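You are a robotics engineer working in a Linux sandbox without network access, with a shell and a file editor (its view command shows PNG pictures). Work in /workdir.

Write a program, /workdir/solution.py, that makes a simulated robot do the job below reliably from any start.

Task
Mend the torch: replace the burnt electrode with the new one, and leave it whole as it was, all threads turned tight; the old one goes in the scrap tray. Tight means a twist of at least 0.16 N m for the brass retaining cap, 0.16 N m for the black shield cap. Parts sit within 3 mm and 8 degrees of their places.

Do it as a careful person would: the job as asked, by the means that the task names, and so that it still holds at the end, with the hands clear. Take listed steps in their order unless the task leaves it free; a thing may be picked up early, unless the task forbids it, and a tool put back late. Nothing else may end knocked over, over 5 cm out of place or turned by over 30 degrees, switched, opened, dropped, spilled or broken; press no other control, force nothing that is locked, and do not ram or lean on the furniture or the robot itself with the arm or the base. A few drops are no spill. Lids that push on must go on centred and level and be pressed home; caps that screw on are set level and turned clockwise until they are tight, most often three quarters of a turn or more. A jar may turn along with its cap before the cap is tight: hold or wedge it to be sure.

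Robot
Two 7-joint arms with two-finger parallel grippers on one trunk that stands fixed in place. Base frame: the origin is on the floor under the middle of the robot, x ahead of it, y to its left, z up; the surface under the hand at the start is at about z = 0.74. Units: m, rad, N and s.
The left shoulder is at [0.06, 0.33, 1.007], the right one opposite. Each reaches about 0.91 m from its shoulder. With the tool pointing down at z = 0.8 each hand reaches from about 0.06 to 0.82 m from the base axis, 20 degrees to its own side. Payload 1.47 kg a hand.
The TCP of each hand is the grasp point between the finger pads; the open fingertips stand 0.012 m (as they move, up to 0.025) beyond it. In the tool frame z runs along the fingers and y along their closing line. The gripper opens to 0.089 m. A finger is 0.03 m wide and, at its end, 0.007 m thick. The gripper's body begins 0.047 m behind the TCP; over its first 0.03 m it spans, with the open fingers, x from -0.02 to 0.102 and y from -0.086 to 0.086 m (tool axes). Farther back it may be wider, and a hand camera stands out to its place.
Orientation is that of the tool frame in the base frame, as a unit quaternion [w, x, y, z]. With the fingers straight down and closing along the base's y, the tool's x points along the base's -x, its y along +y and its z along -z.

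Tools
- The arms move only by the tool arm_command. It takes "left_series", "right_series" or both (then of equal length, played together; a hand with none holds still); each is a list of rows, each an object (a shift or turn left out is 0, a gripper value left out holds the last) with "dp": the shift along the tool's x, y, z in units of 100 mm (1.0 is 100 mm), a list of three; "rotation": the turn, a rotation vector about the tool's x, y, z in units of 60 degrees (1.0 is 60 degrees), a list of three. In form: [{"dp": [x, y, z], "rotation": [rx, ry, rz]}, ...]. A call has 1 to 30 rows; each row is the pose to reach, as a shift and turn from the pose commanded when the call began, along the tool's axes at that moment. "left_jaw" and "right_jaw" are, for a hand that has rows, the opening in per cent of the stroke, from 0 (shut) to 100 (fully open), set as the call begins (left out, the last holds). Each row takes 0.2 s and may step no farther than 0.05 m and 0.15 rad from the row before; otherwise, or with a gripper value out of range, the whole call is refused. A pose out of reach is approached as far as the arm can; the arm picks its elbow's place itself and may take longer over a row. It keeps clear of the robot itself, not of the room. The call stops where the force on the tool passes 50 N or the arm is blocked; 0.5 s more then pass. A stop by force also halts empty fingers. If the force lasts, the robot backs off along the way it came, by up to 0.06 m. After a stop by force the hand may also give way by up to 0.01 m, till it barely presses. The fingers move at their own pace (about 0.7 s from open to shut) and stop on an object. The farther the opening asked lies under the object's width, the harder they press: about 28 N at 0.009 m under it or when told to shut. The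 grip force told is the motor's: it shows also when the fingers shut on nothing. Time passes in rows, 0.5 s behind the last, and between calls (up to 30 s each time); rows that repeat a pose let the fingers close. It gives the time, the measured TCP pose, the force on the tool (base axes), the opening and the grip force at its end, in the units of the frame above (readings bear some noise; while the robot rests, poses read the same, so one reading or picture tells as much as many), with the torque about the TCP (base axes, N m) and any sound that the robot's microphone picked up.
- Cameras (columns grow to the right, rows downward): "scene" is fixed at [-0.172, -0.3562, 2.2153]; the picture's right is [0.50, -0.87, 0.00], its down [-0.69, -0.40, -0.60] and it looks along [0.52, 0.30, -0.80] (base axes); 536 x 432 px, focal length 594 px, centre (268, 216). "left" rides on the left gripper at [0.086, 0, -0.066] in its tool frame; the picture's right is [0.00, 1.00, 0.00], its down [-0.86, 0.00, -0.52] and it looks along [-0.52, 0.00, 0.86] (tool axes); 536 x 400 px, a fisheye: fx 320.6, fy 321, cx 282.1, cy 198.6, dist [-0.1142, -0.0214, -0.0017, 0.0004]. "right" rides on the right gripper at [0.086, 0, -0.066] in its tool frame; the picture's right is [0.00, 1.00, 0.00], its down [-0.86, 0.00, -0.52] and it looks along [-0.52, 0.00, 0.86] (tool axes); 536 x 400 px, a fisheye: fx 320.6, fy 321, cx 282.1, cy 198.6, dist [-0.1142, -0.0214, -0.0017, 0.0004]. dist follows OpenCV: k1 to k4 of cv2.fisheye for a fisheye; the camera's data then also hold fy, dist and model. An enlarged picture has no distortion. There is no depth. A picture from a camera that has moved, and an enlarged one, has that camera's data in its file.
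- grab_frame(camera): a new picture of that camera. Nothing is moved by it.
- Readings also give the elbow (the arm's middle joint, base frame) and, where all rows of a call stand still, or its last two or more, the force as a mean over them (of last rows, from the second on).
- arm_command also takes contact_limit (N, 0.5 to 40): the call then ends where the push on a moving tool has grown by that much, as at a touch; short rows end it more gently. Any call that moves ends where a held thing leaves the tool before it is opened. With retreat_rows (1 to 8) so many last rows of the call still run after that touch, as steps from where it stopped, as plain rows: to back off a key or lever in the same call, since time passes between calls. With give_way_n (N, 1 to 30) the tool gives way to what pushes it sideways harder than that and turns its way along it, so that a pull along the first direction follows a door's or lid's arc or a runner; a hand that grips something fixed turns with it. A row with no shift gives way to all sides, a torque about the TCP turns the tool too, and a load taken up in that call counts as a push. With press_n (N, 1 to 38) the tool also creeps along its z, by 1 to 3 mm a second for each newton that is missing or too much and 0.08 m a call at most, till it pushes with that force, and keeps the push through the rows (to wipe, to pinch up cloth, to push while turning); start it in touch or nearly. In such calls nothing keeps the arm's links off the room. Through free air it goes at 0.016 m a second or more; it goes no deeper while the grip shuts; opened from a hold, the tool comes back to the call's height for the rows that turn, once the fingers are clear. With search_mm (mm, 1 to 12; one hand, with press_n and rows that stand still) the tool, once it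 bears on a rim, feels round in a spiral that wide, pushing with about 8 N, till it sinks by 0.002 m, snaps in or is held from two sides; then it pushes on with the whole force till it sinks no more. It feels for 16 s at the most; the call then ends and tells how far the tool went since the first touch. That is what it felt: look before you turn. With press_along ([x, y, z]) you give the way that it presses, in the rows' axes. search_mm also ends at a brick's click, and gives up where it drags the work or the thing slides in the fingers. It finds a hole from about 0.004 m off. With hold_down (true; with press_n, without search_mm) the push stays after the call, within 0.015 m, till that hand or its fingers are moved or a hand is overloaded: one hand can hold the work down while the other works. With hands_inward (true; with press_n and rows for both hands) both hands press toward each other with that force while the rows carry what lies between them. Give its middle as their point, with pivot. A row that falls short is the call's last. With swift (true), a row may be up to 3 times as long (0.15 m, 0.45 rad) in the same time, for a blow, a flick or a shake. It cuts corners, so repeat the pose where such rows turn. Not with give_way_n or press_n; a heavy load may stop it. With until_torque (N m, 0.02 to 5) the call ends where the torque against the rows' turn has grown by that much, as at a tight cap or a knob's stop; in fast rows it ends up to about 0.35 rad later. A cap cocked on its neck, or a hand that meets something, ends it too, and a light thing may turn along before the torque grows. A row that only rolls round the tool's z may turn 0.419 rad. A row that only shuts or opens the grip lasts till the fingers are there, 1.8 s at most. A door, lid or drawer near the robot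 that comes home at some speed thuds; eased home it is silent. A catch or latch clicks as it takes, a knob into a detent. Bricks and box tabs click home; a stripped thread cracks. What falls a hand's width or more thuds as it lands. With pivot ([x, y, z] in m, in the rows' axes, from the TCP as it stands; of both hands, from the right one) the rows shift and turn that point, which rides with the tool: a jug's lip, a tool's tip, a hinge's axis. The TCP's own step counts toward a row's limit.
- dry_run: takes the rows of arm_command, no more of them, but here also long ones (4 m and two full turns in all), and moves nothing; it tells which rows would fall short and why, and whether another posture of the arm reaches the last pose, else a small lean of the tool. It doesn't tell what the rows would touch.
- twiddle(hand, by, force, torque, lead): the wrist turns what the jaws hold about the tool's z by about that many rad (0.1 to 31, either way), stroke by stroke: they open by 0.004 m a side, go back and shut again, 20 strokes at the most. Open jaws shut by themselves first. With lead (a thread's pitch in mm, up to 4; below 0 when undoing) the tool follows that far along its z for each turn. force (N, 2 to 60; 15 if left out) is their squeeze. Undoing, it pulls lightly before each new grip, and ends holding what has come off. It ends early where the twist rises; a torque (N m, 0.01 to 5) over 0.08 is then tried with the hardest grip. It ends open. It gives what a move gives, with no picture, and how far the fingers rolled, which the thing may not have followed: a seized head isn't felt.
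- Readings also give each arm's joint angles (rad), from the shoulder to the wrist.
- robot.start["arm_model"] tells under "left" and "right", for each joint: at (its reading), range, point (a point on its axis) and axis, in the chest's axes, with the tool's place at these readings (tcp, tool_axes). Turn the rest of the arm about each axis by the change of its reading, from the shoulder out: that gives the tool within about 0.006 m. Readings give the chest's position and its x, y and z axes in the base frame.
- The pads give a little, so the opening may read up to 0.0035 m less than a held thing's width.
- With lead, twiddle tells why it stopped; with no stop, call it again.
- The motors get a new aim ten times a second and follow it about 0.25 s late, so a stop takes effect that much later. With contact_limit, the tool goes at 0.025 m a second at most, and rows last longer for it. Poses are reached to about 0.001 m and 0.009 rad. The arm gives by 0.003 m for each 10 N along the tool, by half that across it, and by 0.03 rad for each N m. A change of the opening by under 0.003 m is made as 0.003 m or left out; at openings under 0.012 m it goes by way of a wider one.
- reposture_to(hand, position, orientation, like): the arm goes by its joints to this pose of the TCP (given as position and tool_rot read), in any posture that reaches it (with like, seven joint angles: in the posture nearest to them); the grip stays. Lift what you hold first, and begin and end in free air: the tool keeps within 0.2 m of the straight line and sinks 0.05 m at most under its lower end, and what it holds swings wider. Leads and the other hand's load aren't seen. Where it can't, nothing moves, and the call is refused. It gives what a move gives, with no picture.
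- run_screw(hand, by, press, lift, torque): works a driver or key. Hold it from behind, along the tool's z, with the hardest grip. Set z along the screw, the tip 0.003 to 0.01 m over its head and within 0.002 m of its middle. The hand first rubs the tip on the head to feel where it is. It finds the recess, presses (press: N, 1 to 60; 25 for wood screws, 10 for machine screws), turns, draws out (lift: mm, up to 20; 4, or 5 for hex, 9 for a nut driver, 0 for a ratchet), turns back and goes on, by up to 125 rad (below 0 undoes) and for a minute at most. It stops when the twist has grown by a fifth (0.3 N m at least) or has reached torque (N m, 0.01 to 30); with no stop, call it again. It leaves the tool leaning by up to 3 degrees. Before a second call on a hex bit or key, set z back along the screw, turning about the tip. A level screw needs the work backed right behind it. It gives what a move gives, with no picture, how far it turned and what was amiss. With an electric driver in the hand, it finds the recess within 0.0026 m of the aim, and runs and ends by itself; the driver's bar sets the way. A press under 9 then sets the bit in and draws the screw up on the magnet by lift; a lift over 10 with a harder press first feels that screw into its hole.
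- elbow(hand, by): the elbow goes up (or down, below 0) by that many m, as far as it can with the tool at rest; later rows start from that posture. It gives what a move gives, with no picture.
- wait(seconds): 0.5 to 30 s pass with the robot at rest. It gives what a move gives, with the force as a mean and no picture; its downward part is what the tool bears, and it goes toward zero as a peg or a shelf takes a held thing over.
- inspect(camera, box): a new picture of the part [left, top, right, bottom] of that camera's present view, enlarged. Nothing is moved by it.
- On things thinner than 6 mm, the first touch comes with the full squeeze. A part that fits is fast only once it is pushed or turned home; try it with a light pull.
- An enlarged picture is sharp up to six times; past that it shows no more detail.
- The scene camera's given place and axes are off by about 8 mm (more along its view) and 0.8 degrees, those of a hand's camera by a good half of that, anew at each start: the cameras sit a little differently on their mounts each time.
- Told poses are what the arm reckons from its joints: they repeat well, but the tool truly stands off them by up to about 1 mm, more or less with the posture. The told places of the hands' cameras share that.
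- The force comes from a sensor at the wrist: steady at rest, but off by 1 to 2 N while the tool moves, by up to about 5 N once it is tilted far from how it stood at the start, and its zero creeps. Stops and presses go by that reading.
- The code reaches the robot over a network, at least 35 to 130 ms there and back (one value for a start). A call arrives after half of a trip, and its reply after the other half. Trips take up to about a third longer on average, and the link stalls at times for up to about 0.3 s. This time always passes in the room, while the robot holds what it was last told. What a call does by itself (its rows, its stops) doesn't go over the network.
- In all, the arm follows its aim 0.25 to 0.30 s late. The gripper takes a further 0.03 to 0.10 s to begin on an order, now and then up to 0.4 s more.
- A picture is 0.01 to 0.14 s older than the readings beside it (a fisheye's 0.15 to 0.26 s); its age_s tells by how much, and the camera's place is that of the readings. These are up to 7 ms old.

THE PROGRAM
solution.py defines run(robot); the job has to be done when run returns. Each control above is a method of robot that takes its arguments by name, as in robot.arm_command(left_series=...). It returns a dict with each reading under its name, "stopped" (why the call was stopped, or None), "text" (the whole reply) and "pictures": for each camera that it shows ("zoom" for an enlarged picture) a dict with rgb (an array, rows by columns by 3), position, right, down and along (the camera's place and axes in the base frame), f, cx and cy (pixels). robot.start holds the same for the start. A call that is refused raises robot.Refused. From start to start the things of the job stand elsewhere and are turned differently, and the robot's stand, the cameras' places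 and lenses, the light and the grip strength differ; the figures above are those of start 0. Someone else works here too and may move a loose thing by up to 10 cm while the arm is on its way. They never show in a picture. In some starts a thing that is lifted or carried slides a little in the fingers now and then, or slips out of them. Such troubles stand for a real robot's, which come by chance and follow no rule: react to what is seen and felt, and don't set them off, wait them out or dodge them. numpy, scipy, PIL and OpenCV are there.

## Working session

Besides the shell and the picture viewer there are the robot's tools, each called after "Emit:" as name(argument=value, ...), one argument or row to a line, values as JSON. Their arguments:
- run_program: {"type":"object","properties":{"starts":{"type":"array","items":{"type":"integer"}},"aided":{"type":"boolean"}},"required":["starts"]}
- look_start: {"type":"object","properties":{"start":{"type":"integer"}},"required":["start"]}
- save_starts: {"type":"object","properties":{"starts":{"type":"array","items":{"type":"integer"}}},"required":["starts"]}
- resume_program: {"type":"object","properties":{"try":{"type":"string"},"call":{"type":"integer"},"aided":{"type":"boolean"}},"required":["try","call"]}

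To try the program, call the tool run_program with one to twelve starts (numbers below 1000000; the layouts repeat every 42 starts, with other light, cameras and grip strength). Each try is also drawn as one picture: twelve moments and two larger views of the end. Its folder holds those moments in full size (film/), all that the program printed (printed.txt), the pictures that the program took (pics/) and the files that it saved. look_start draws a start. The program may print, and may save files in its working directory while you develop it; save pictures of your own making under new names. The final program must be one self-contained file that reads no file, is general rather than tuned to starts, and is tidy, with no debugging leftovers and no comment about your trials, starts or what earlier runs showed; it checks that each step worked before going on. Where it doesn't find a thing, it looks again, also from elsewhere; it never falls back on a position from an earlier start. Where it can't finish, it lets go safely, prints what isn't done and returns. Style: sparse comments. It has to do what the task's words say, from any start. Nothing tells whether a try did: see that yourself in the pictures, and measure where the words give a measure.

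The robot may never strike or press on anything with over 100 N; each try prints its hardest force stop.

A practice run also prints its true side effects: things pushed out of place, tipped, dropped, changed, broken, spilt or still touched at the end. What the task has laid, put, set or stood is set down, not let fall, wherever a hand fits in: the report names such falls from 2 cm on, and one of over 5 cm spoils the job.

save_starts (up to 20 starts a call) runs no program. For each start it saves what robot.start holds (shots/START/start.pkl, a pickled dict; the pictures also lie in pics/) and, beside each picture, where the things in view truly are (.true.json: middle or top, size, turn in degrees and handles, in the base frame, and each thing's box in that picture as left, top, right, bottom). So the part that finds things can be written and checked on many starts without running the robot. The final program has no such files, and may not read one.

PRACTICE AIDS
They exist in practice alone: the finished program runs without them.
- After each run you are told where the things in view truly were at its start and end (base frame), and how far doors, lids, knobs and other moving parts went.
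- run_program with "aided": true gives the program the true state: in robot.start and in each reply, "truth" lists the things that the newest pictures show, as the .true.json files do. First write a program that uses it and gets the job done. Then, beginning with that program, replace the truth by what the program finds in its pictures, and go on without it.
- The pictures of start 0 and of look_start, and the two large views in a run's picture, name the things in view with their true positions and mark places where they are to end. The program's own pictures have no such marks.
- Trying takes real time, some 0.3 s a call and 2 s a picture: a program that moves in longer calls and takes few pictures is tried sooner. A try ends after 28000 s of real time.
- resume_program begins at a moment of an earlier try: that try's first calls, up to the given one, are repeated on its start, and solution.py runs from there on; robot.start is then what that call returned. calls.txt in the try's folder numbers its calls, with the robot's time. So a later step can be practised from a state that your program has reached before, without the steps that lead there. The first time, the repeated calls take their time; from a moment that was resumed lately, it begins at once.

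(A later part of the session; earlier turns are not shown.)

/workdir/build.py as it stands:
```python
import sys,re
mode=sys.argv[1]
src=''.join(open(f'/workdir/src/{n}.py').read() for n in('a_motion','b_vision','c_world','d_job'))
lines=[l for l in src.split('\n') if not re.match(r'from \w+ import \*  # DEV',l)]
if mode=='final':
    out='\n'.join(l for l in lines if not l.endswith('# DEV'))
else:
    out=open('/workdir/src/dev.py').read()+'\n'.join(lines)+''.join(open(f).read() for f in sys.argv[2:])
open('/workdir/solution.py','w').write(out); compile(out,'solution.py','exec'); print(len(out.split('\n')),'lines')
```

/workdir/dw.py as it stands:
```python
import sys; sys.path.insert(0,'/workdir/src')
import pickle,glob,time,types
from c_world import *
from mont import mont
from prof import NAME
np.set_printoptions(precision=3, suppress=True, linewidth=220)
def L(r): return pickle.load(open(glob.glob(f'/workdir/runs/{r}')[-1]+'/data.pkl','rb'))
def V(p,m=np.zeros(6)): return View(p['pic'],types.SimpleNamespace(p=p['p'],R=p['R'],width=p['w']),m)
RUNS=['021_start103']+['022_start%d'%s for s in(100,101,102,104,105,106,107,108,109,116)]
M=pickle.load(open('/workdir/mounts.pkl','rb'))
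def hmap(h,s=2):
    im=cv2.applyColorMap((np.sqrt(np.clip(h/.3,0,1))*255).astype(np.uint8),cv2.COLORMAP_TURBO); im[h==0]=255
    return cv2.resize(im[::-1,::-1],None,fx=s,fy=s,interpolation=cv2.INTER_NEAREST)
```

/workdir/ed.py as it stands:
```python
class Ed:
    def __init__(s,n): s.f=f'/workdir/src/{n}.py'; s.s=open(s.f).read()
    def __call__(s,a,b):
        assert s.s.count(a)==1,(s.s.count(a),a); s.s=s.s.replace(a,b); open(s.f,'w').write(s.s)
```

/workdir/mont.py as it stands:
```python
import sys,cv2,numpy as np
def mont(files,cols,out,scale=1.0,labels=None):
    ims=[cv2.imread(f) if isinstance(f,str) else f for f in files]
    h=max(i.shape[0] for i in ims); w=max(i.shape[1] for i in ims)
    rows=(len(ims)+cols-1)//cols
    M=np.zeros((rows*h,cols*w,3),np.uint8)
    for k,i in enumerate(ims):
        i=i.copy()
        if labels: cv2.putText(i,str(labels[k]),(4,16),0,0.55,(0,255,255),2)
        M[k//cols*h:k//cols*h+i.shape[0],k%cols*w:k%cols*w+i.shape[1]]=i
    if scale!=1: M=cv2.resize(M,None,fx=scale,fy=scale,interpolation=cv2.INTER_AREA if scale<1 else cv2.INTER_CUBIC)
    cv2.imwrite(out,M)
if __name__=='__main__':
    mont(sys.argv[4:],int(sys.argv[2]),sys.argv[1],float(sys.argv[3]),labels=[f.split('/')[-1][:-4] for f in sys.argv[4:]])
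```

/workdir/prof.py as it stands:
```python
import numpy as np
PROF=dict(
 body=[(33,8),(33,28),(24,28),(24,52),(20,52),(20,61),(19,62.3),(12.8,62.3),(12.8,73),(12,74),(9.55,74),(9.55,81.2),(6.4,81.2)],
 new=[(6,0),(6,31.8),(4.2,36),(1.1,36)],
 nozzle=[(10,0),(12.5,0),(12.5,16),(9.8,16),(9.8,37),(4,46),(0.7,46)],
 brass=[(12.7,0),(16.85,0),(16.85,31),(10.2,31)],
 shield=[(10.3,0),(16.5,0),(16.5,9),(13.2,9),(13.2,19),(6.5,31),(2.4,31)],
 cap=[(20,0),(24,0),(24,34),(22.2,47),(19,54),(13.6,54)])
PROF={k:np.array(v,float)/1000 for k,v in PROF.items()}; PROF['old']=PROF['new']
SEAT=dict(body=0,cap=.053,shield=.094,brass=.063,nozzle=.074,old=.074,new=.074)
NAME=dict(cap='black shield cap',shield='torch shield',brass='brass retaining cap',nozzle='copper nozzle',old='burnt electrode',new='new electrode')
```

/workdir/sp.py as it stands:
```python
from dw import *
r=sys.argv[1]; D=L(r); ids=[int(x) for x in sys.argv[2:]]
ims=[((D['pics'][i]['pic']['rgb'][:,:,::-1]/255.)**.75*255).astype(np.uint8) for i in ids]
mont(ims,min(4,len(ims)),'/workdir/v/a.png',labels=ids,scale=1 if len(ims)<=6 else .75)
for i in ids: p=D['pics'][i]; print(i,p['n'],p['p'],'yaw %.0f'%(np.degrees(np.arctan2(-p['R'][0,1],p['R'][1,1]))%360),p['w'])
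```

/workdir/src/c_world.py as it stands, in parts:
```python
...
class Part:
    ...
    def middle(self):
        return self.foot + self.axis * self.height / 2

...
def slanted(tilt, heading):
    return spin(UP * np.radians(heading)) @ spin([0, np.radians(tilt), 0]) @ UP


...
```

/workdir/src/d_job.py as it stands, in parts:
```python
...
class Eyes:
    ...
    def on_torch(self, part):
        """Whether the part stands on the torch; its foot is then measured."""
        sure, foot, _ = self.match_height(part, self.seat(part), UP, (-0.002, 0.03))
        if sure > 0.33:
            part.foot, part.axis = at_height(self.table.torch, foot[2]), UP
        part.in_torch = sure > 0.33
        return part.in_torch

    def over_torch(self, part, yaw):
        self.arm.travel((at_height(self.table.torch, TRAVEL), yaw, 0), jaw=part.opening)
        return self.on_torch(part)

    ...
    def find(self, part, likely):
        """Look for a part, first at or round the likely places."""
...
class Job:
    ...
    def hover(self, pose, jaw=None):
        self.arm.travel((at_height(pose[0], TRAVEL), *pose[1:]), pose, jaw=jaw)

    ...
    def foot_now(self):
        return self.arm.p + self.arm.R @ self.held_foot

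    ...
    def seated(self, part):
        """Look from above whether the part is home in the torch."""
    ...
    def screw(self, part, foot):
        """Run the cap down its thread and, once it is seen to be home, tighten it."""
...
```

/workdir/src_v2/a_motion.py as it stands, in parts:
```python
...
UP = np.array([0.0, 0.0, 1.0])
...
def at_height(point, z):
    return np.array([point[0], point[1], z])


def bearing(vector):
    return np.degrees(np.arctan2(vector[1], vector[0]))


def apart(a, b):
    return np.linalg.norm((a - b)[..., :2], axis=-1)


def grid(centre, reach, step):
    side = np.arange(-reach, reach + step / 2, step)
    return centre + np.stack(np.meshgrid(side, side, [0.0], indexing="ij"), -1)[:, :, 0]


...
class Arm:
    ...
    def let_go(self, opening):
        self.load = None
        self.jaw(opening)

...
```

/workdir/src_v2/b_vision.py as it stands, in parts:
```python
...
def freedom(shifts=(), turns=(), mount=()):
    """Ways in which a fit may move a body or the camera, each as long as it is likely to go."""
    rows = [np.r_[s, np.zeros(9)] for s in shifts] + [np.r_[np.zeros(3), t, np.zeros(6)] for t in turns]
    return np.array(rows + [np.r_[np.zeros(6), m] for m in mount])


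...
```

Emit:
run_program(
  starts=[42,43,44,45,47,49],
  aided=true,
)

```text
start 42: the program ran to its end; ended at 814 s after 484 calls; force stops 0; side effects: none; picture: runs/036_start42/film.png
truly, at the start (base frame, m): new electrode middle [0.69, -0.012, 0.758], turned -116.0 degrees; torch shield middle [0.65, 0.16, 0.85], turned -90.0 degrees; black shield cap middle [0.65, 0.16, 0.82], turned -90.0 degrees; plasma scrap top [0.608, 0.027, 0.744], turned -74.0 degrees; blue wire guide middle [0.605, -0.174, 0.755], turned -90.0 degrees; drive roll middle [0.61, -0.088, 0.747], turned -90.0 degrees
truly, at the end (base frame, m): copper nozzle middle [0.65, 0.16, 0.837], turned -78.0 degrees; torch shield middle [0.65, 0.16, 0.85], turned -104.0 degrees; brass retaining cap middle [0.65, 0.16, 0.819], turned 48.0 degrees; black shield cap middle [0.65, 0.16, 0.82], turned -23.0 degrees; burnt electrode middle [0.606, 0.028, 0.762], turned -133.0 degrees; plasma scrap top [0.608, 0.027, 0.744], turned -74.0 degrees; scrap tray middle [0.608, 0.027, 0.752], turned -74.0 degrees; drive roll middle [0.61, -0.088, 0.747], turned -90.0 degrees; drive roll middle [0.69, -0.088, 0.747], turned -90.0 degrees; leaflet middle [0.935, 0.176, 0.873], turned -105.0 degrees; blue wire guide middle [0.605, -0.174, 0.755], turned -90.0 degrees; black roll knob middle [0.785, -0.09, 0.749], turned -90.0 degrees; white wire guide middle [0.665, -0.17, 0.755], turned -90.0 degrees
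DROP black  7
Looking for it again: x.
  top 0.85
  found black  [-3  0 98] tilt 15/15 err 1 0.85 1
DROP shield 6
Looking for it again: x.
DROP brass  7
Looking for it again: x.
DROP nozzle 5
Looking for it again: x.
DROP burnt  2
Looking for it again: x.
The brass retaining cap is turned to 0.28 N m.
Looking for it again: the black shield cap slipped out of the fingers.
  found black  [-105   90   27] tilt 0/0 err 1 0.90 4
The black shield cap is turned to 0.27 N m.
The torch is mended.
t 814.1 calls 376 pics 102 reposes 11

start 43: the program ran to its end; ended at 611 s after 299 calls; force stops 0; side effects: none; picture: runs/036_start43/film.png
truly, at the start (base frame, m): new electrode middle [0.676, 0.21, 0.758], turned 14.0 degrees; torch shield middle [0.6, 0.21, 0.85], turned -90.0 degrees; black shield cap middle [0.6, 0.21, 0.82], turned -90.0 degrees; plasma scrap top [0.608, 0.068, 0.744], turned -88.0 degrees; blue wire guide middle [0.555, -0.124, 0.755], turned -90.0 degrees; drive roll middle [0.56, -0.038, 0.747], turned -90.0 degrees
truly, at the end (base frame, m): new electrode middle [0.676, 0.21, 0.758], turned 14.0 degrees; copper nozzle middle [0.6, 0.21, 0.837], turned -90.0 degrees; torch shield middle [0.611, 0.214, 0.862], turned -86.0 degrees; brass retaining cap middle [0.6, 0.21, 0.819], turned -90.0 degrees; black shield cap middle [0.47, 0.226, 0.767], turned -63.0 degrees; plasma scrap top [0.608, 0.068, 0.744], turned -88.0 degrees; scrap tray middle [0.608, 0.068, 0.752], turned -88.0 degrees; drive roll middle [0.56, -0.038, 0.747], turned -90.0 degrees; drive roll middle [0.64, -0.038, 0.747], turned -90.0 degrees; black roll knob middle [0.735, -0.04, 0.749], turned -90.0 degrees; white wire guide middle [0.615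, -0.12, 0.755], turned -90.0 degrees; blue wire guide middle [0.555, -0.124, 0.755], turned -90.0 degrees; brass wire guide middle [0.675, -0.123, 0.755], turned -90.0 degrees; black roll knob middle [0.735, -0.11, 0.749], turned -90.0 degrees; leaflet middle [0.844, 0.238, 0.873], turned -77.0 degrees; pressure arm middle [0.568, -0.532, 0.752], turned -90.0 degrees
DROP black  7
Looking for it again: x.
  top 0.79
  found black  [ 0  2 98] tilt 14/14 err 1 0.79 1
DROP shield 7
Looking for it again: x.
  top 0.24
  top 0.39
Stopped: the shield was not found. Not done: take off the shield, take off the brass retaining cap, take off the nozzle, scrap the burnt electrode, fit the new electrode, fit the nozzle, fit the brass retaining cap, fit the shield, fit the black shield cap.
t 610.9 calls 168 pics 129 reposes 17

start 44: the program ran to its end; ended at 764 s after 432 calls; force stops 0; side effects: none; picture: runs/036_start44/film.png
truly, at the start (base frame, m): new electrode middle [0.649, 0.246, 0.758], turned 54.0 degrees; torch shield middle [0.6, 0.16, 0.85], turned -90.0 degrees; black shield cap middle [0.6, 0.16, 0.82], turned -90.0 degrees; plasma scrap top [0.751, 0.156, 0.744], turned 149.0 degrees; drive roll middle [0.56, -0.088, 0.747], turned -90.0 degrees; blue wire guide middle [0.555, -0.174, 0.755], turned -90.0 degrees
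truly, at the end (base frame, m): copper nozzle middle [0.601, 0.16, 0.837], turned -86.0 degrees; torch shield middle [0.6, 0.16, 0.85], turned -89.0 degrees; brass retaining cap middle [0.6, 0.16, 0.819], turned 42.0 degrees; black shield cap middle [0.6, 0.16, 0.82], turned -26.0 degrees; burnt electrode middle [0.741, 0.144, 0.75], turned -34.0 degrees; plasma scrap top [0.751, 0.156, 0.744], turned 149.0 degrees; scrap tray middle [0.751, 0.156, 0.752], turned 149.0 degrees; drive roll middle [0.56, -0.088, 0.747], turned -90.0 degrees; drive roll middle [0.64, -0.088, 0.747], turned -90.0 degrees; black roll knob middle [0.735, -0.09, 0.749], turned -90.0 degrees; pressure arm middle [0.568, -0.582, 0.752], turned -90.0 degrees; blue wire guide middle [0.555, -0.174, 0.755], turned -90.0 degrees; white wire guide middle [0.615, -0.17, 0.755], turned -90.0 degrees; leaflet middle [0.955, 0.15, 0.873], turned -88.0 degrees; brass wire guide middle [0.675, -0.173, 0.755], turned -90.0 degrees
DROP black  9
Looking for it again: x.
  top 0.82
  found black  [ 0 -4 98] tilt 16/16 err 1 0.82 1
DROP shield 3
Looking for it again: x.
DROP brass  5
Looking for it again: x.
DROP nozzle 5
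Looking for it again: x.
DROP burnt  2
Looking for it again: x.
  found burnt  [141 -16  10] tilt 89/90 err 1 0.59 1
The brass retaining cap is turned to 0.28 N m.
  found black  [-184   -5   27] tilt 0/0 err 1 0.86 2
The black shield cap is turned to 0.27 N m.
The torch is mended.
t 763.6 calls 346 pics 81 reposes 13

start 45: the program ran to its end; ended at 795 s after 451 calls; force stops 0; side effects: none; picture: runs/036_start45/film.png
truly, at the start (base frame, m): new electrode middle [0.791, 0.168, 0.758], turned -123.0 degrees; torch shield middle [0.65, 0.21, 0.85], turned -90.0 degrees; black shield cap middle [0.65, 0.21, 0.82], turned -90.0 degrees; plasma scrap top [0.596, 0.06, 0.744], turned -84.0 degrees; blue wire guide middle [0.605, -0.124, 0.755], turned -90.0 degrees; drive roll middle [0.61, -0.038, 0.747], turned -90.0 degrees; scrap tray middle [0.596, 0.06, 0.752], turned -84.0 degrees; white wire guide middle [0.665, -0.12, 0.755], turned -90.0 degrees
truly, at the end (base frame, m): copper nozzle middle [0.65, 0.21, 0.837], turned -96.0 degrees; torch shield middle [0.65, 0.21, 0.85], turned -83.0 degrees; brass retaining cap middle [0.65, 0.21, 0.819], turned 5.0 degrees; black shield cap middle [0.65, 0.21, 0.82], turned -31.0 degrees; burnt electrode middle [0.598, 0.057, 0.762], turned -112.0 degrees; plasma scrap top [0.596, 0.06, 0.744], turned -84.0 degrees; scrap tray middle [0.596, 0.06, 0.752], turned -84.0 degrees; drive roll middle [0.61, -0.038, 0.747], turned -90.0 degrees; drive roll middle [0.69, -0.038, 0.747], turned -90.0 degrees; blue wire guide middle [0.605, -0.124, 0.755], turned -90.0 degrees; pressure arm middle [0.618, -0.532, 0.752], turned -90.0 degrees; white wire guide middle [0.665, -0.12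, 0.755], turned -90.0 degrees; black roll knob middle [0.785, -0.04, 0.749], turned -90.0 degrees; brass wire guide middle [0.725, -0.123, 0.755], turned -90.0 degrees
DROP black  10
Looking for it again: x.
  top 0.83
  found black  [-1 -5 98] tilt 17/17 err 1 0.83 1
DROP shield 5
Looking for it again: x.
DROP brass  7
Looking for it again: x.
Looking for it again: the brass retaining cap slipped out of the fingers.
DROP nozzle 4
Looking for it again: x.
DROP burnt  3
Looking for it again: x.
  found brass  [-205  -37   15] tilt 0/0 err 1 0.91 2
The brass retaining cap is turned to 0.28 N m.
The black shield cap is turned to 0.27 N m.
The torch is mended.
t 795.2 calls 360 pics 85 reposes 5

start 47: the program ran to its end; ended at 769 s after 452 calls; force stops 0; side effects: none; picture: runs/036_start47/film.png
truly, at the start (base frame, m): new electrode middle [0.528, 0.106, 0.758], turned -151.0 degrees; torch shield middle [0.6, 0.16, 0.85], turned -90.0 degrees; black shield cap middle [0.6, 0.16, 0.82], turned -90.0 degrees; plasma scrap top [0.589, 0.006, 0.744], turned -88.0 degrees; drive roll middle [0.56, -0.088, 0.747], turned -90.0 degrees; blue wire guide middle [0.555, -0.174, 0.755], turned -90.0 degrees; white wire guide middle [0.615, -0.17, 0.755], turned -90.0 degrees; scrap tray middle [0.589, 0.006, 0.752], turned -88.0 degrees; drive roll middle [0.64, -0.088, 0.747], turned -90.0 degrees; brass wire guide middle [0.675, -0.173, 0.755], turned -90.0 degrees; black roll knob middle [0.735, -0.09, 0.749], turned -90.0 degrees; black roll knob middle [0.735, -0.16, 0.749], turned -90.0 degrees
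truly, at the end (base frame, m): new electrode middle [0.6, 0.16, 0.832], turned -150.0 degrees; copper nozzle middle [0.6, 0.16, 0.837], turned -76.0 degrees; torch shield middle [0.6, 0.16, 0.85], turned -84.0 degrees; black shield cap middle [0.6, 0.16, 0.82], turned -70.0 degrees; burnt electrode middle [0.588, 0.008, 0.762], turned -81.0 degrees; plasma scrap top [0.589, 0.006, 0.744], turned -88.0 degrees; scrap tray middle [0.589, 0.006, 0.752], turned -88.0 degrees; pressure arm middle [0.568, -0.582, 0.752], turned -90.0 degrees; drive roll middle [0.56, -0.088, 0.747], turned -90.0 degrees; drive roll middle [0.64, -0.088, 0.747], turned -90.0 degrees; pressure arm middle [0.663, -0.582, 0.752], turned -90.0 degrees; leaflet middle [0.916, 0.082, 0.873], turned -98.0 degrees; black roll knob middle [0.735, -0.09, 0.749], turned -90.0 degrees; blue wire guide middle [0.555, -0.174, 0.755], turned -90.0 degrees; white wire guide middle [0.615, -0.17, 0.755], turned -90.0 degrees; brass wire guide middle [0.675, -0.173, 0.755], turned -90.0 degrees
DROP black  9
Looking for it again: x.
  top 0.77
  found black  [-1  4 98] tilt 17/17 err 1 0.77 1
  top 0.80
  found shield [ -1   1 110] tilt 0/0 err 1 0.80 1
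  top 0.80
  found shield [ -1   1 109] tilt 0/0 err 1 0.80 1
DROP shield 5
Looking for it again: x.
  top 0.90
  found shield [ -3  -2 119] tilt 21/20 err 1 0.90 1
[c113 p47] bad width 0.0257
DROP brass  8
Looking for it again: x.
DROP nozzle 3
Looking for it again: x.
Looking for it again: the nozzle slipped out of the fingers.
DROP burnt  2
Looking for it again: x.
The brass retaining cap is turned to 0.30 N m.
The black shield cap is turned to 0.27 N m.
The torch is mended.
t 769.4 calls 354 pics 92 reposes 9

start 49: the program ran to its end; ended at 758 s after 452 calls; force stops 0; side effects: none; picture: runs/036_start49/film.png
truly, at the start (base frame, m): new electrode middle [0.841, 0.157, 0.758], turned -135.0 degrees; torch shield middle [0.7, 0.26, 0.85], turned -90.0 degrees; black shield cap middle [0.7, 0.26, 0.82], turned -90.0 degrees; plasma scrap top [0.597, 0.119, 0.744], turned -81.0 degrees; blue wire guide middle [0.655, -0.074, 0.755], turned -90.0 degrees; drive roll middle [0.66, 0.012, 0.747], turned -90.0 degrees; scrap tray middle [0.597, 0.119, 0.752], turned -81.0 degrees; white wire guide middle [0.715, -0.07, 0.755], turned -90.0 degrees
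truly, at the end (base frame, m): new electrode middle [0.7, 0.26, 0.832], turned -35.0 degrees; copper nozzle middle [0.7, 0.26, 0.837], turned -150.0 degrees; torch shield middle [0.701, 0.26, 0.85], turned -90.0 degrees; brass retaining cap middle [0.7, 0.26, 0.819], turned 44.0 degrees; black shield cap middle [0.7, 0.26, 0.82], turned 62.0 degrees; burnt electrode middle [0.595, 0.116, 0.762], turned -72.0 degrees; plasma scrap top [0.597, 0.119, 0.744], turned -81.0 degrees; scrap tray middle [0.597, 0.119, 0.752], turned -81.0 degrees; drive roll middle [0.66, 0.012, 0.747], turned -90.0 degrees; drive roll middle [0.74, 0.012, 0.747], turned -90.0 degrees; blue wire guide middle [0.655, -0.074, 0.755], turned -90.0 degrees; white wire guide middle [0.715, -0.07, 0.755], turned -90.0 degrees; brass wire guide middle [0.775, -0.073, 0.755], turned -90.0 degrees; black roll knob middle [0.835, 0.01, 0.749], turned -90.0 degrees; pressure arm middle [0.668, -0.482, 0.752], turned -90.0 degrees
DROP black  6
Looking for it again: x.
  top 0.82
  found black  [-3  1 99] tilt 15/15 err 1 0.82 1
DROP shield 6
Looking for it again: x.
DROP brass  7
Looking for it again: x.
DROP nozzle 5
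Looking for it again: x.
DROP burnt  1
Looking for it again: x.
  found nozzle [-175   20   23] tilt 0/0 err 1 0.86 2
The brass retaining cap is turned to 0.29 N m.
The black shield cap is turned to 0.29 N m.
The torch is mended.
t 757.7 calls 363 pics 84 reposes 4
```

```bash
cd /workdir && grep -n "examined\|find" runs/036_start43/say.txt | sed -n '3,8p;$p' | cut -c1-220; python - <<'E'
from dw import *
D=L('036_start43')
print(D['pics'][-1]['truth'].get('torch shield'))
E
python sp.py 036_start43 126 128
```

```text
41:[c57 p17] find black shield cap [array([0.599 , 0.2167, 0.9405])]
88:[c62 p22] examined [0.6    0.2097 0.82  ] (np.float64(0.7922697015909095), array([0.6002, 0.2056, 0.8128]), array([-0.0063,  0.2497,  0.9683]))
98:[c83 p26] find shield [array([0.607 , 0.2121, 0.9405])]
145:[c88 p31] examined [0.6    0.2097 0.8495] (np.float64(0.23717359932183568), array([0.6   , 0.2083, 0.8302]), array([0.0964, 0.2759, 0.9563]))
179:[c95 p36] examined [ 0.584  -0.1903  0.7565] (np.float64(0.3013568276897617), array([ 0.5849, -0.2028,  0.7585]), array([-0.0162,  0.9987, -0.0486]))
213:[c99 p40] examined [0.672  0.1817 0.7565] (np.float64(0.3013568276897617), array([ 0.5849, -0.2028,  0.7585]), array([-0.0162,  0.9987, -0.0486]))
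935:[c167 p128] examined [0.6    0.2097 0.8495] (np.float64(0.3884465910469107), array([0.7628, 0.1679, 0.7585]), array([-0.9298, -0.2082, -0.3036]))
{'name': 'torch shield', 'centre': [0.611, 0.214, 0.862], 'size': [0.033, 0.033, 0.031], 'yaw': -86.0, 'tilt': 43, 'foot_top_z': [0.836, 0.887]}
126 164 [0.47  0.285 0.98 ] yaw 150 0.0
128 167 [0.6   0.06  0.979] yaw 270 0.0
```

View /workdir/v/a.png

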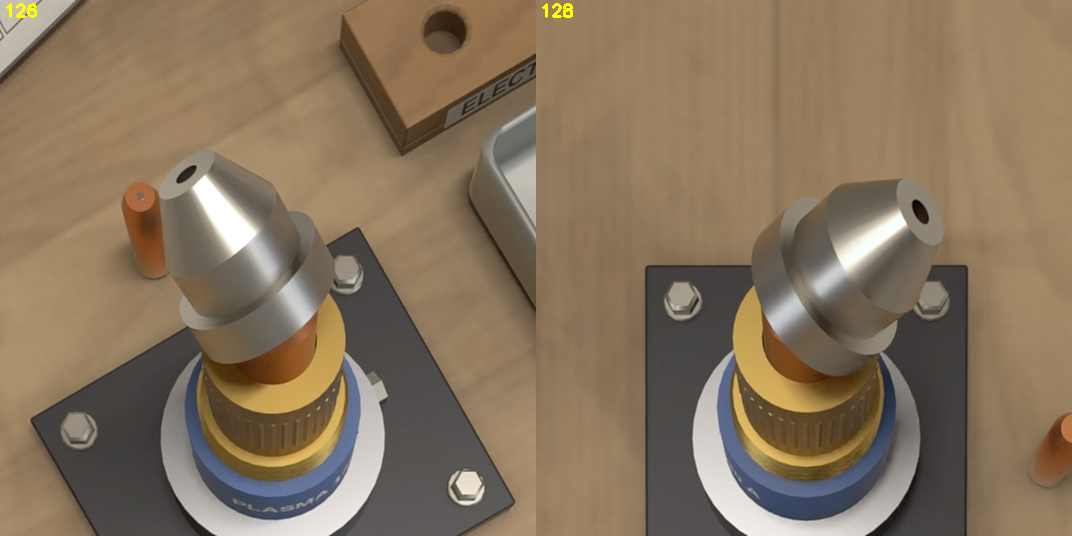

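```bash
cd /workdir && python - <<'E'
from ed import Ed
d=Ed('d_job')
d('''            middles = np.vstack([grid(place + UP * z, 0.008, 0.002).reshape(-1, 3) for z in np.arange(0, 0.025, 0.002)])
            axes = [UP] + [slanted(tilt, heading) for tilt in (10, 21, 32) for heading in range(0, 360, 30)]
            return [(middles - axis * part.height / 2, axis, freedom(np.eye(3) * 0.002, np.eye(3)[:2] * 0.1)) for axis in axes]
''','''            feet = grid(self.seat(part), 0.008, 0.002).reshape(-1, 1, 3) + np.arange(0, 0.03, 0.002)[:, None] * UP
            axes = [UP] + [slanted(tilt, heading) for tilt in (10, 20, 32, 45, 60) for heading in range(0, 360, 30)]
            return [(feet.reshape(-1, 3), axis, freedom(np.eye(3) * 0.002, np.eye(3)[:2] * 0.1)) for axis in axes]
''')
d('''        """Take the uppermost part off the torch. Shutting along its slant sets a slanting one upright."""
        arm, eyes, seat, slanting = self.arm, self.eyes, self.eyes.seat(part), part.axis[2] < 0.998
        yaw = 20 + (bearing(part.axis) + 70) % 180 if slanting else 20 if part.threaded else 90
        self.opening = part.opening + 0.025 * slanting
        self.hover((seat + UP * part.grip, yaw, 0), self.opening)
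        if slanting or eyes.on_torch(part):
''','''        """Take the uppermost part off the torch. If it sits askew, shutting along its slant squares it."""
        arm, eyes, seat = self.arm, self.eyes, self.eyes.seat(part)
        askew = apart(part.middle(), seat) > 0.0003 or part.axis[2] < 0.999
        yaw = 20 + (bearing(part.axis) + 70) % 180 if askew else 20 if part.threaded else 90
        self.opening = part.opening + 0.025 * askew
        self.hover((seat + UP * part.grip, yaw, 0), self.opening)
        if askew or eyes.on_torch(part):
''')
d('''                height = self.foot_now()[2]
                arm.let_go(part.opening)
                if part.threaded and not self.screw(part, at_height(seat, height)):
                    part.in_torch = True
                    return False
                return self.seated(part)
''','''                part.foot, part.axis, part.in_torch = at_height(seat, self.foot_now()[2]), UP, True
                arm.let_go(part.opening)
                return (not part.threaded or self.screw(part)) and self.seated(part)
''')
d('''    def screw(self, part, foot):''','''    def screw(self, part):''')
d('''        tcp = foot + UP * part.grip
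        for _ in range(9):''','''        tcp = part.foot + UP * part.grip
        for _ in range(9):''')
d('''        if sure > 0.33:
            part.foot, part.axis = at_height(self.table.torch, foot[2]), UP
        part.in_torch = sure > 0.33
        return part.in_torch
''','''        if sure > 0.33:
            part.foot, part.axis, part.in_torch = at_height(self.table.torch, foot[2]), UP, True
        return sure > 0.33
''')
d('''        eyes = self.eyes
        for yaw in (90, 180):
            if eyes.over_torch(part, yaw) and part.foot[2] < eyes.seat(part)[2] + 0.002:
                return True
        if not part.in_torch:
            eyes.find(part, [eyes.table.torch])
        return False
''','''        eyes = self.eyes
        return any(eyes.over_torch(part, yaw) and part.foot[2] < eyes.seat(part)[2] + 0.002 for yaw in (90, 180))
''')
E
python build.py dev inj_torch.py; sed -n '/def take/,/def foot_now/p;/def fit_on/,/def give_up/p' src/d_job.py
```

```text
1266 lines
    def take(self, part):
        """Take the uppermost part off the torch. If it sits askew, shutting along its slant squares it."""
        arm, eyes, seat = self.arm, self.eyes, self.eyes.seat(part)
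        askew = apart(part.middle(), seat) > 0.0003 or part.axis[2] < 0.999
        yaw = 20 + (bearing(part.axis) + 70) % 180 if askew else 20 if part.threaded else 90
        self.opening = part.opening + 0.025 * askew
        self.hover((seat + UP * part.grip, yaw, 0), self.opening)
        if askew or eyes.on_torch(part):
            if part.foot[2] < seat[2] + 0.002:
                part.foot = at_height(part.foot, seat[2])
            tcp = at_height(seat, part.foot[2] + part.grip)
            if not arm.touch(tcp, 6) and not arm.go(tcp) and self.close_on(part):
                if part.threaded:
                    self.unscrew(part, tcp)
                return True
        eyes.find(part, [eyes.table.torch])
        return False

    def unscrew(self, part, tcp):
        arm, rise = self.arm, 0.00125
        for _ in range(10):
            if not arm.touch(tcp + UP * 0.005, 5):
                return
            arm.go(tcp)
            arm.roll(320 - arm.aim()[1], rise)
            tcp = tcp + UP * rise
            arm.let_go(part.opening)
            arm.roll(-300)
            arm.go(tcp, 20, 0)
            arm.jaw(0)
            arm.load = part
        arm.let_go(part.opening)
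        raise Trouble(f"the {part.name} does not come off")

    def foot_now(self):
    def fit_on(self, part):
        arm, eyes = self.arm, self.eyes
        seat, slack = eyes.seat(part), 0.011 if part.threaded else 0.003
        if self.held_axis[2] < -0.999:
            self.hover((seat - attitude(90) @ self.held_foot, 90, 0))
            if self.lower(part, seat, slack) or self.feel_in(part, seat, slack):
                part.foot, part.axis, part.in_torch = at_height(seat, self.foot_now()[2]), UP, True
                arm.let_go(part.opening)
                return (not part.threaded or self.screw(part)) and self.seated(part)
        self.park(part)
        return False

    def feel_in(self, part, seat, slack):
        self.arm.send([(np.zeros(3), np.zeros(3))] * 2, press_n=8, search_mm=5)
        return self.reached(part, seat, slack)

    def seated(self, part):
        """Look from above whether the part is home in the torch."""
        eyes = self.eyes
        return any(eyes.over_torch(part, yaw) and part.foot[2] < eyes.seat(part)[2] + 0.002 for yaw in (90, 180))

    def screw(self, part):
        """Run the cap down its thread and, once it is seen to be home, tighten it."""
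        arm, seat = self.arm, self.eyes.seat(part)
        tcp = part.foot + UP * part.grip
        for _ in range(9):
            arm.roll(320 - arm.aim()[1])
            arm.go(tcp, 320, 0)
            arm.jaw(0)
            stop = arm.roll(-300, step=15, press_n=4, until_torque=0.12)
            arm.jaw(part.opening)
            tcp = at_height(seat, max(arm.p[2], seat[2] + part.grip))
            if stop:
                break
        arm.roll(150 - arm.aim()[1])
        arm.go(seat + UP * part.grip, 150, 0)
        if not self.eyes.on_torch(part) or part.foot[2] > seat[2] + 0.002:
            return False
        idle = arm.torque[2]
        arm.jaw(0)
        for _ in range(40):
            arm.roll(-2)
            if arm.torque[2] - idle > TIGHT:
                break
        twist = arm.torque[2] - idle
        arm.jaw(part.opening)
        print(f"The {part.name} is turned to {twist:.2f} N m.")
        return twist > TIGHT

    def give_up(self, trouble):
```

Emit:
run_program(
  starts=[43,47,50,51,52,54],
  aided=true,
)

```text
start 43: the program ran to its end; ended at 662 s after 392 calls; force stops 0; side effects: none; picture: runs/037_start43/film.png
truly, at the start (base frame, m): new electrode middle [0.676, 0.21, 0.758], turned 14.0 degrees; torch shield middle [0.6, 0.21, 0.85], turned -90.0 degrees; black shield cap middle [0.6, 0.21, 0.82], turned -90.0 degrees; plasma scrap top [0.608, 0.068, 0.744], turned -88.0 degrees; blue wire guide middle [0.555, -0.124, 0.755], turned -90.0 degrees; drive roll middle [0.56, -0.038, 0.747], turned -90.0 degrees
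truly, at the end (base frame, m): copper nozzle middle [0.6, 0.21, 0.837], turned -89.0 degrees; torch shield middle [0.6, 0.21, 0.85], turned -91.0 degrees; brass retaining cap middle [0.6, 0.21, 0.819], turned 38.0 degrees; black shield cap middle [0.6, 0.21, 0.82], turned 9.0 degrees; burnt electrode middle [0.616, 0.07, 0.762], turned -91.0 degrees; plasma scrap top [0.608, 0.068, 0.744], turned -88.0 degrees; scrap tray middle [0.608, 0.068, 0.752], turned -88.0 degrees; drive roll middle [0.56, -0.038, 0.747], turned -90.0 degrees; drive roll middle [0.64, -0.038, 0.747], turned -90.0 degrees; leaflet middle [0.844, 0.238, 0.873], turned -77.0 degrees; black roll knob middle [0.735, -0.04, 0.749], turned -90.0 degrees; blue wire guide middle [0.555, -0.124, 0.755], turned -90.0 degrees; white wire guide middle [0.615, -0.12, 0.755], turned -90.0 degrees; brass wire guide middle [0.675, -0.123, 0.755], turned -90.0 degrees; black roll knob middle [0.735, -0.11, 0.749], turned -90.0 degrees; pressure arm middle [0.568, -0.532, 0.752], turned -90.0 degrees
DROP black  9
Looking for it again: x.
  top 0.84
  found black  [-4 -1 99] tilt 18/18 err 1 0.84 1
DROP shield 3
Looking for it again: x.
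DROP brass  7
Looking for it again: x.
DROP nozzle 5
Looking for it again: x.
DROP burnt  2
Looking for it again: x.
The brass retaining cap is turned to 0.28 N m.
The black shield cap is turned to 0.27 N m.
The torch is mended.
t 662.3 calls 318 pics 69 reposes 3

start 47: the program ran to its end; ended at 677 s after 396 calls; force stops 0; side effects: none; picture: runs/037_start47/film.png
truly, at the start (base frame, m): new electrode middle [0.528, 0.106, 0.758], turned -151.0 degrees; torch shield middle [0.6, 0.16, 0.85], turned -90.0 degrees; black shield cap middle [0.6, 0.16, 0.82], turned -90.0 degrees; plasma scrap top [0.589, 0.006, 0.744], turned -88.0 degrees; drive roll middle [0.56, -0.088, 0.747], turned -90.0 degrees; blue wire guide middle [0.555, -0.174, 0.755], turned -90.0 degrees; white wire guide middle [0.615, -0.17, 0.755], turned -90.0 degrees; scrap tray middle [0.589, 0.006, 0.752], turned -88.0 degrees; drive roll middle [0.64, -0.088, 0.747], turned -90.0 degrees; brass wire guide middle [0.675, -0.173, 0.755], turned -90.0 degrees; black roll knob middle [0.735, -0.09, 0.749], turned -90.0 degrees; black roll knob middle [0.735, -0.16, 0.749], turned -90.0 degrees
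truly, at the end (base frame, m): new electrode middle [0.6, 0.16, 0.832], turned -151.0 degrees; copper nozzle middle [0.601, 0.16, 0.837], turned -85.0 degrees; torch shield middle [0.6, 0.16, 0.85], turned -90.0 degrees; black shield cap middle [0.6, 0.16, 0.82], turned 14.0 degrees; burnt electrode middle [0.592, 0.008, 0.762], turned -76.0 degrees; plasma scrap top [0.589, 0.006, 0.744], turned -88.0 degrees; scrap tray middle [0.589, 0.006, 0.752], turned -88.0 degrees; pressure arm middle [0.568, -0.582, 0.752], turned -90.0 degrees; drive roll middle [0.56, -0.088, 0.747], turned -90.0 degrees; drive roll middle [0.64, -0.088, 0.747], turned -90.0 degrees; pressure arm middle [0.663, -0.582, 0.752], turned -90.0 degrees; leaflet middle [0.916, 0.082, 0.873], turned -98.0 degrees; black roll knob middle [0.735, -0.09, 0.749], turned -90.0 degrees; blue wire guide middle [0.555, -0.174, 0.755], turned -90.0 degrees; white wire guide middle [0.615, -0.17, 0.755], turned -90.0 degrees; brass wire guide middle [0.675, -0.173, 0.755], turned -90.0 degrees
DROP black  6
Looking for it again: x.
  top 0.80
  found black  [ 4  1 98] tilt 17/17 err 1 0.80 1
DROP shield 5
Looking for it again: x.
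DROP brass  6
Looking for it again: x.
DROP nozzle 2
Looking for it again: x.
DROP burnt  2
Looking for it again: x.
The brass retaining cap is turned to 0.28 N m.
The black shield cap is turned to 0.27 N m.
The torch is mended.
t 676.6 calls 322 pics 69 reposes 6

start 50: the program ran to its end; ended at 720 s after 413 calls; force stops 0; side effects: none; picture: runs/037_start50/film.png
truly, at the start (base frame, m): new electrode middle [0.694, -0.059, 0.758], turned -88.0 degrees; torch shield middle [0.6, 0.21, 0.85], turned -90.0 degrees; black shield cap middle [0.6, 0.21, 0.82], turned -90.0 degrees; plasma scrap top [0.714, 0.224, 0.744], turned -88.0 degrees; blue wire guide middle [0.555, -0.124, 0.755], turned -90.0 degrees; drive roll middle [0.56, -0.038, 0.747], turned -90.0 degrees; white wire guide middle [0.615, -0.12, 0.755], turned -90.0 degrees; drive roll middle [0.64, -0.038, 0.747], turned -90.0 degrees; scrap tray middle [0.714, 0.224, 0.752], turned -88.0 degrees
truly, at the end (base frame, m): copper nozzle middle [0.6, 0.21, 0.837], turned -104.0 degrees; torch shield middle [0.6, 0.21, 0.85], turned -90.0 degrees; brass retaining cap middle [0.6, 0.21, 0.819], turned 41.0 degrees; black shield cap middle [0.6, 0.21, 0.82], turned -30.0 degrees; burnt electrode middle [0.712, 0.218, 0.762], turned -97.0 degrees; plasma scrap top [0.714, 0.224, 0.744], turned -88.0 degrees; scrap tray middle [0.714, 0.224, 0.752], turned -88.0 degrees; drive roll middle [0.56, -0.038, 0.747], turned -90.0 degrees; drive roll middle [0.64, -0.038, 0.747], turned -90.0 degrees; black roll knob middle [0.735, -0.04, 0.749], turned -90.0 degrees; blue wire guide middle [0.555, -0.124, 0.755], turned -90.0 degrees; pressure arm middle [0.568,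 -0.532, 0.752], turned -90.0 degrees; white wire guide middle [0.615, -0.12, 0.755], turned -90.0 degrees; leaflet middle [0.904, 0.2, 0.873], turned -85.0 degrees; brass wire guide middle [0.675, -0.123, 0.755], turned -90.0 degrees; black roll knob middle [0.735, -0.11, 0.749], turned -90.0 degrees
DROP black  9
Looking for it again: x.
  top 0.76
  found black  [ 1  4 99] tilt 16/16 err 0 0.76 1
DROP shield 3
Looking for it again: x.
DROP brass  3
Looking for it again: x.
DROP nozzle 4
Looking for it again: x.
DROP burnt  2
Looking for it again: x.
The brass retaining cap is turned to 0.28 N m.
The black shield cap is turned to 0.28 N m.
The torch is mended.
t 720.0 calls 335 pics 73 reposes 4

start 51: the program ran to its end; ended at 676 s after 394 calls; force stops 0; side effects: none; picture: runs/037_start51/film.png
truly, at the start (base frame, m): new electrode middle [0.709, 0.139, 0.758], turned 120.0 degrees; torch shield middle [0.7, 0.21, 0.85], turned -90.0 degrees; black shield cap middle [0.7, 0.21, 0.82], turned -90.0 degrees; plasma scrap top [0.581, 0.171, 0.744], turned -85.0 degrees; drive roll middle [0.66, -0.038, 0.747], turned -90.0 degrees; blue wire guide middle [0.655, -0.124, 0.755], turned -90.0 degrees; scrap tray middle [0.581, 0.171, 0.752], turned -85.0 degrees; white wire guide middle [0.715, -0.12, 0.755], turned -90.0 degrees; drive roll middle [0.74, -0.038, 0.747], turned -90.0 degrees
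truly, at the end (base frame, m): new electrode middle [0.7, 0.21, 0.832], turned 120.0 degrees; copper nozzle middle [0.7, 0.209, 0.837], turned -119.0 degrees; torch shield middle [0.7, 0.21, 0.85], turned -89.0 degrees; brass retaining cap middle [0.7, 0.21, 0.819], turned 49.0 degrees; black shield cap middle [0.7, 0.21, 0.82], turned 21.0 degrees; burnt electrode middle [0.585, 0.17, 0.762], turned -105.0 degrees; plasma scrap top [0.581, 0.171, 0.744], turned -85.0 degrees; scrap tray middle [0.581, 0.171, 0.752], turned -85.0 degrees; drive roll middle [0.66, -0.038, 0.747], turned -90.0 degrees; pressure arm middle [0.668, -0.532, 0.752], turned -90.0 degrees; drive roll middle [0.74, -0.038, 0.747], turned -90.0 degrees; white wire guide middle [0.715, -0.12, 0.755], turned -90.0 degrees; black roll knob middle [0.835, -0.04, 0.749], turned -90.0 degrees; pressure arm middle [0.763, -0.532, 0.752], turned -90.0 degrees
DROP black  7
Looking for it again: x.
  top 0.85
  found black  [-4  0 99] tilt 16/17 err 0 0.85 1
DROP shield 4
Looking for it again: x.
DROP brass  7
Looking for it again: x.
DROP nozzle 4
Looking for it again: x.
DROP burnt  2
Looking for it again: x.
The brass retaining cap is turned to 0.28 N m.
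The black shield cap is turned to 0.28 N m.
The torch is mended.
t 676.4 calls 319 pics 70 reposes 4

start 52: the program ran to its end; ended at 1112 s after 600 calls; force stops 0; side effects: none; picture: runs/037_start52/film.png
truly, at the start (base frame, m): new electrode middle [0.739, -0.005, 0.758], turned -32.0 degrees; torch shield middle [0.55, 0.16, 0.85], turned -90.0 degrees; black shield cap middle [0.55, 0.16, 0.82], turned -90.0 degrees; plasma scrap top [0.523, 0.008, 0.744], turned -173.0 degrees; drive roll middle [0.51, -0.088, 0.747], turned -90.0 degrees; scrap tray middle [0.523, 0.008, 0.752], turned -173.0 degrees; blue wire guide middle [0.505, -0.174, 0.755], turned -90.0 degrees; white wire guide middle [0.565, -0.17, 0.755], turned -90.0 degrees; drive roll middle [0.59, -0.088, 0.747], turned -90.0 degrees; brass wire guide middle [0.625, -0.173, 0.755], turned -90.0 degrees; black roll knob middle [0.685, -0.09, 0.749], turned -90.0 degrees; black roll knob middle [0.685, -0.16, 0.749], turned -90.0 degrees
truly, at the end (base frame, m): copper nozzle middle [0.55, 0.16, 0.837], turned -96.0 degrees; torch shield middle [0.55, 0.16, 0.85], turned 75.0 degrees; brass retaining cap middle [0.55, 0.16, 0.819], turned -16.0 degrees; black shield cap middle [0.55, 0.16, 0.82], turned 21.0 degrees; burnt electrode middle [0.522, 0.013, 0.762], turned -86.0 degrees; plasma scrap top [0.523, 0.008, 0.744], turned -173.0 degrees; scrap tray middle [0.523, 0.008, 0.752], turned -173.0 degrees; pressure arm middle [0.518, -0.582, 0.752], turned -90.0 degrees; pressure arm middle [0.613, -0.582, 0.752], turned -90.0 degrees; drive roll middle [0.59, -0.088, 0.747], turned -90.0 degrees; leaflet middle [0.867, 0.245, 0.873], turned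 -86.0 degrees; drive roll middle [0.51, -0.088, 0.747], turned -90.0 degrees; black roll knob middle [0.685, -0.09, 0.749], turned -90.0 degrees; white wire guide middle [0.565, -0.17, 0.755], turned -90.0 degrees; brass wire guide middle [0.625, -0.173, 0.755], turned -90.0 degrees; black roll knob middle [0.685, -0.16, 0.749], turned -90.0 degrees
DROP black  7
Looking for it again: x.
  top 0.84
  found black  [-1 -3 98] tilt 17/17 err 1 0.84 1
DROP shield 6
Looking for it again: x.
  top 0.67
  found shield [  2   3 119] tilt 20/20 err 1 0.67 1
Looking for it again: the shield slipped out of the fingers.
Looking for it again: the shield slipped out of the fingers.
  found shield [-138   50   15] tilt 0/0 err 1 0.69 3
  found shield [-138   50   15] tilt 0/0 err 1 0.68 1
  found shield [-138   50   15] tilt 0/0 err 1 0.70 1
[c147 p54] bad width 0.026
  found shield [-138   50   15] tilt 0/0 err 2 0.73 1
DROP brass  7
Looking for it again: x.
Looking for it again: the brass retaining cap slipped out of the fingers.
DROP nozzle 3
Looking for it again: x.
DROP burnt  3
Looking for it again: x.
The brass retaining cap is turned to 0.30 N m.
  found black  [-147    6   27] tilt 0/0 err 1 0.89 1
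The black shield cap is turned to 0.28 N m.
The torch is mended.
t 1112.2 calls 482 pics 110 reposes 20

start 54: the program ran to its end; ended at 720 s after 424 calls; force stops 0; side effects: none; picture: runs/037_start54/film.png
truly, at the start (base frame, m): new electrode middle [0.77, 0.198, 0.758], turned -90.0 degrees; torch shield middle [0.65, 0.16, 0.85], turned -90.0 degrees; black shield cap middle [0.65, 0.16, 0.82], turned -90.0 degrees; plasma scrap top [0.601, 0.023, 0.744], turned -96.0 degrees; drive roll middle [0.61, -0.088, 0.747], turned -90.0 degrees; blue wire guide middle [0.605, -0.174, 0.755], turned -90.0 degrees; scrap tray middle [0.601, 0.023, 0.752], turned -96.0 degrees; white wire guide middle [0.665, -0.17, 0.755], turned -90.0 degrees; drive roll middle [0.69, -0.088, 0.747], turned -90.0 degrees
truly, at the end (base frame, m): new electrode middle [0.65, 0.16, 0.832], turned -139.0 degrees; copper nozzle middle [0.65, 0.16, 0.837], turned -98.0 degrees; torch shield middle [0.65, 0.16, 0.85], turned -87.0 degrees; brass retaining cap middle [0.65, 0.16, 0.819], turned 46.0 degrees; black shield cap middle [0.65, 0.16, 0.82], turned 48.0 degrees; burnt electrode middle [0.602, 0.024, 0.762], turned -92.0 degrees; plasma scrap top [0.601, 0.023, 0.744], turned -96.0 degrees; scrap tray middle [0.601, 0.023, 0.752], turned -96.0 degrees; pressure arm middle [0.618, -0.582, 0.752], turned -90.0 degrees; drive roll middle [0.61, -0.088, 0.747], turned -90.0 degrees; drive roll middle [0.69, -0.088, 0.747], turned -90.0 degrees; blue wire guide middle [0.605, -0.174, 0.755], turned -90.0 degrees; black roll knob middle [0.785, -0.09, 0.749], turned -90.0 degrees; white wire guide middle [0.665, -0.17, 0.755], turned -90.0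 degrees; pressure arm middle [0.713, -0.582, 0.752], turned -90.0 degrees
DROP black  4
Looking for it again: x.
DROP shield 7
Looking for it again: x.
  top 0.71
  found shield [  6  -1 120] tilt 27/27 err 2 0.71 1
DROP brass  7
Looking for it again: x.
DROP nozzle 5
Looking for it again: x.
DROP burnt  1
Looking for it again: x.
The brass retaining cap is turned to 0.28 N m.
The black shield cap is turned to 0.27 N m.
The torch is mended.
t 720.2 calls 347 pics 72 reposes 4
```

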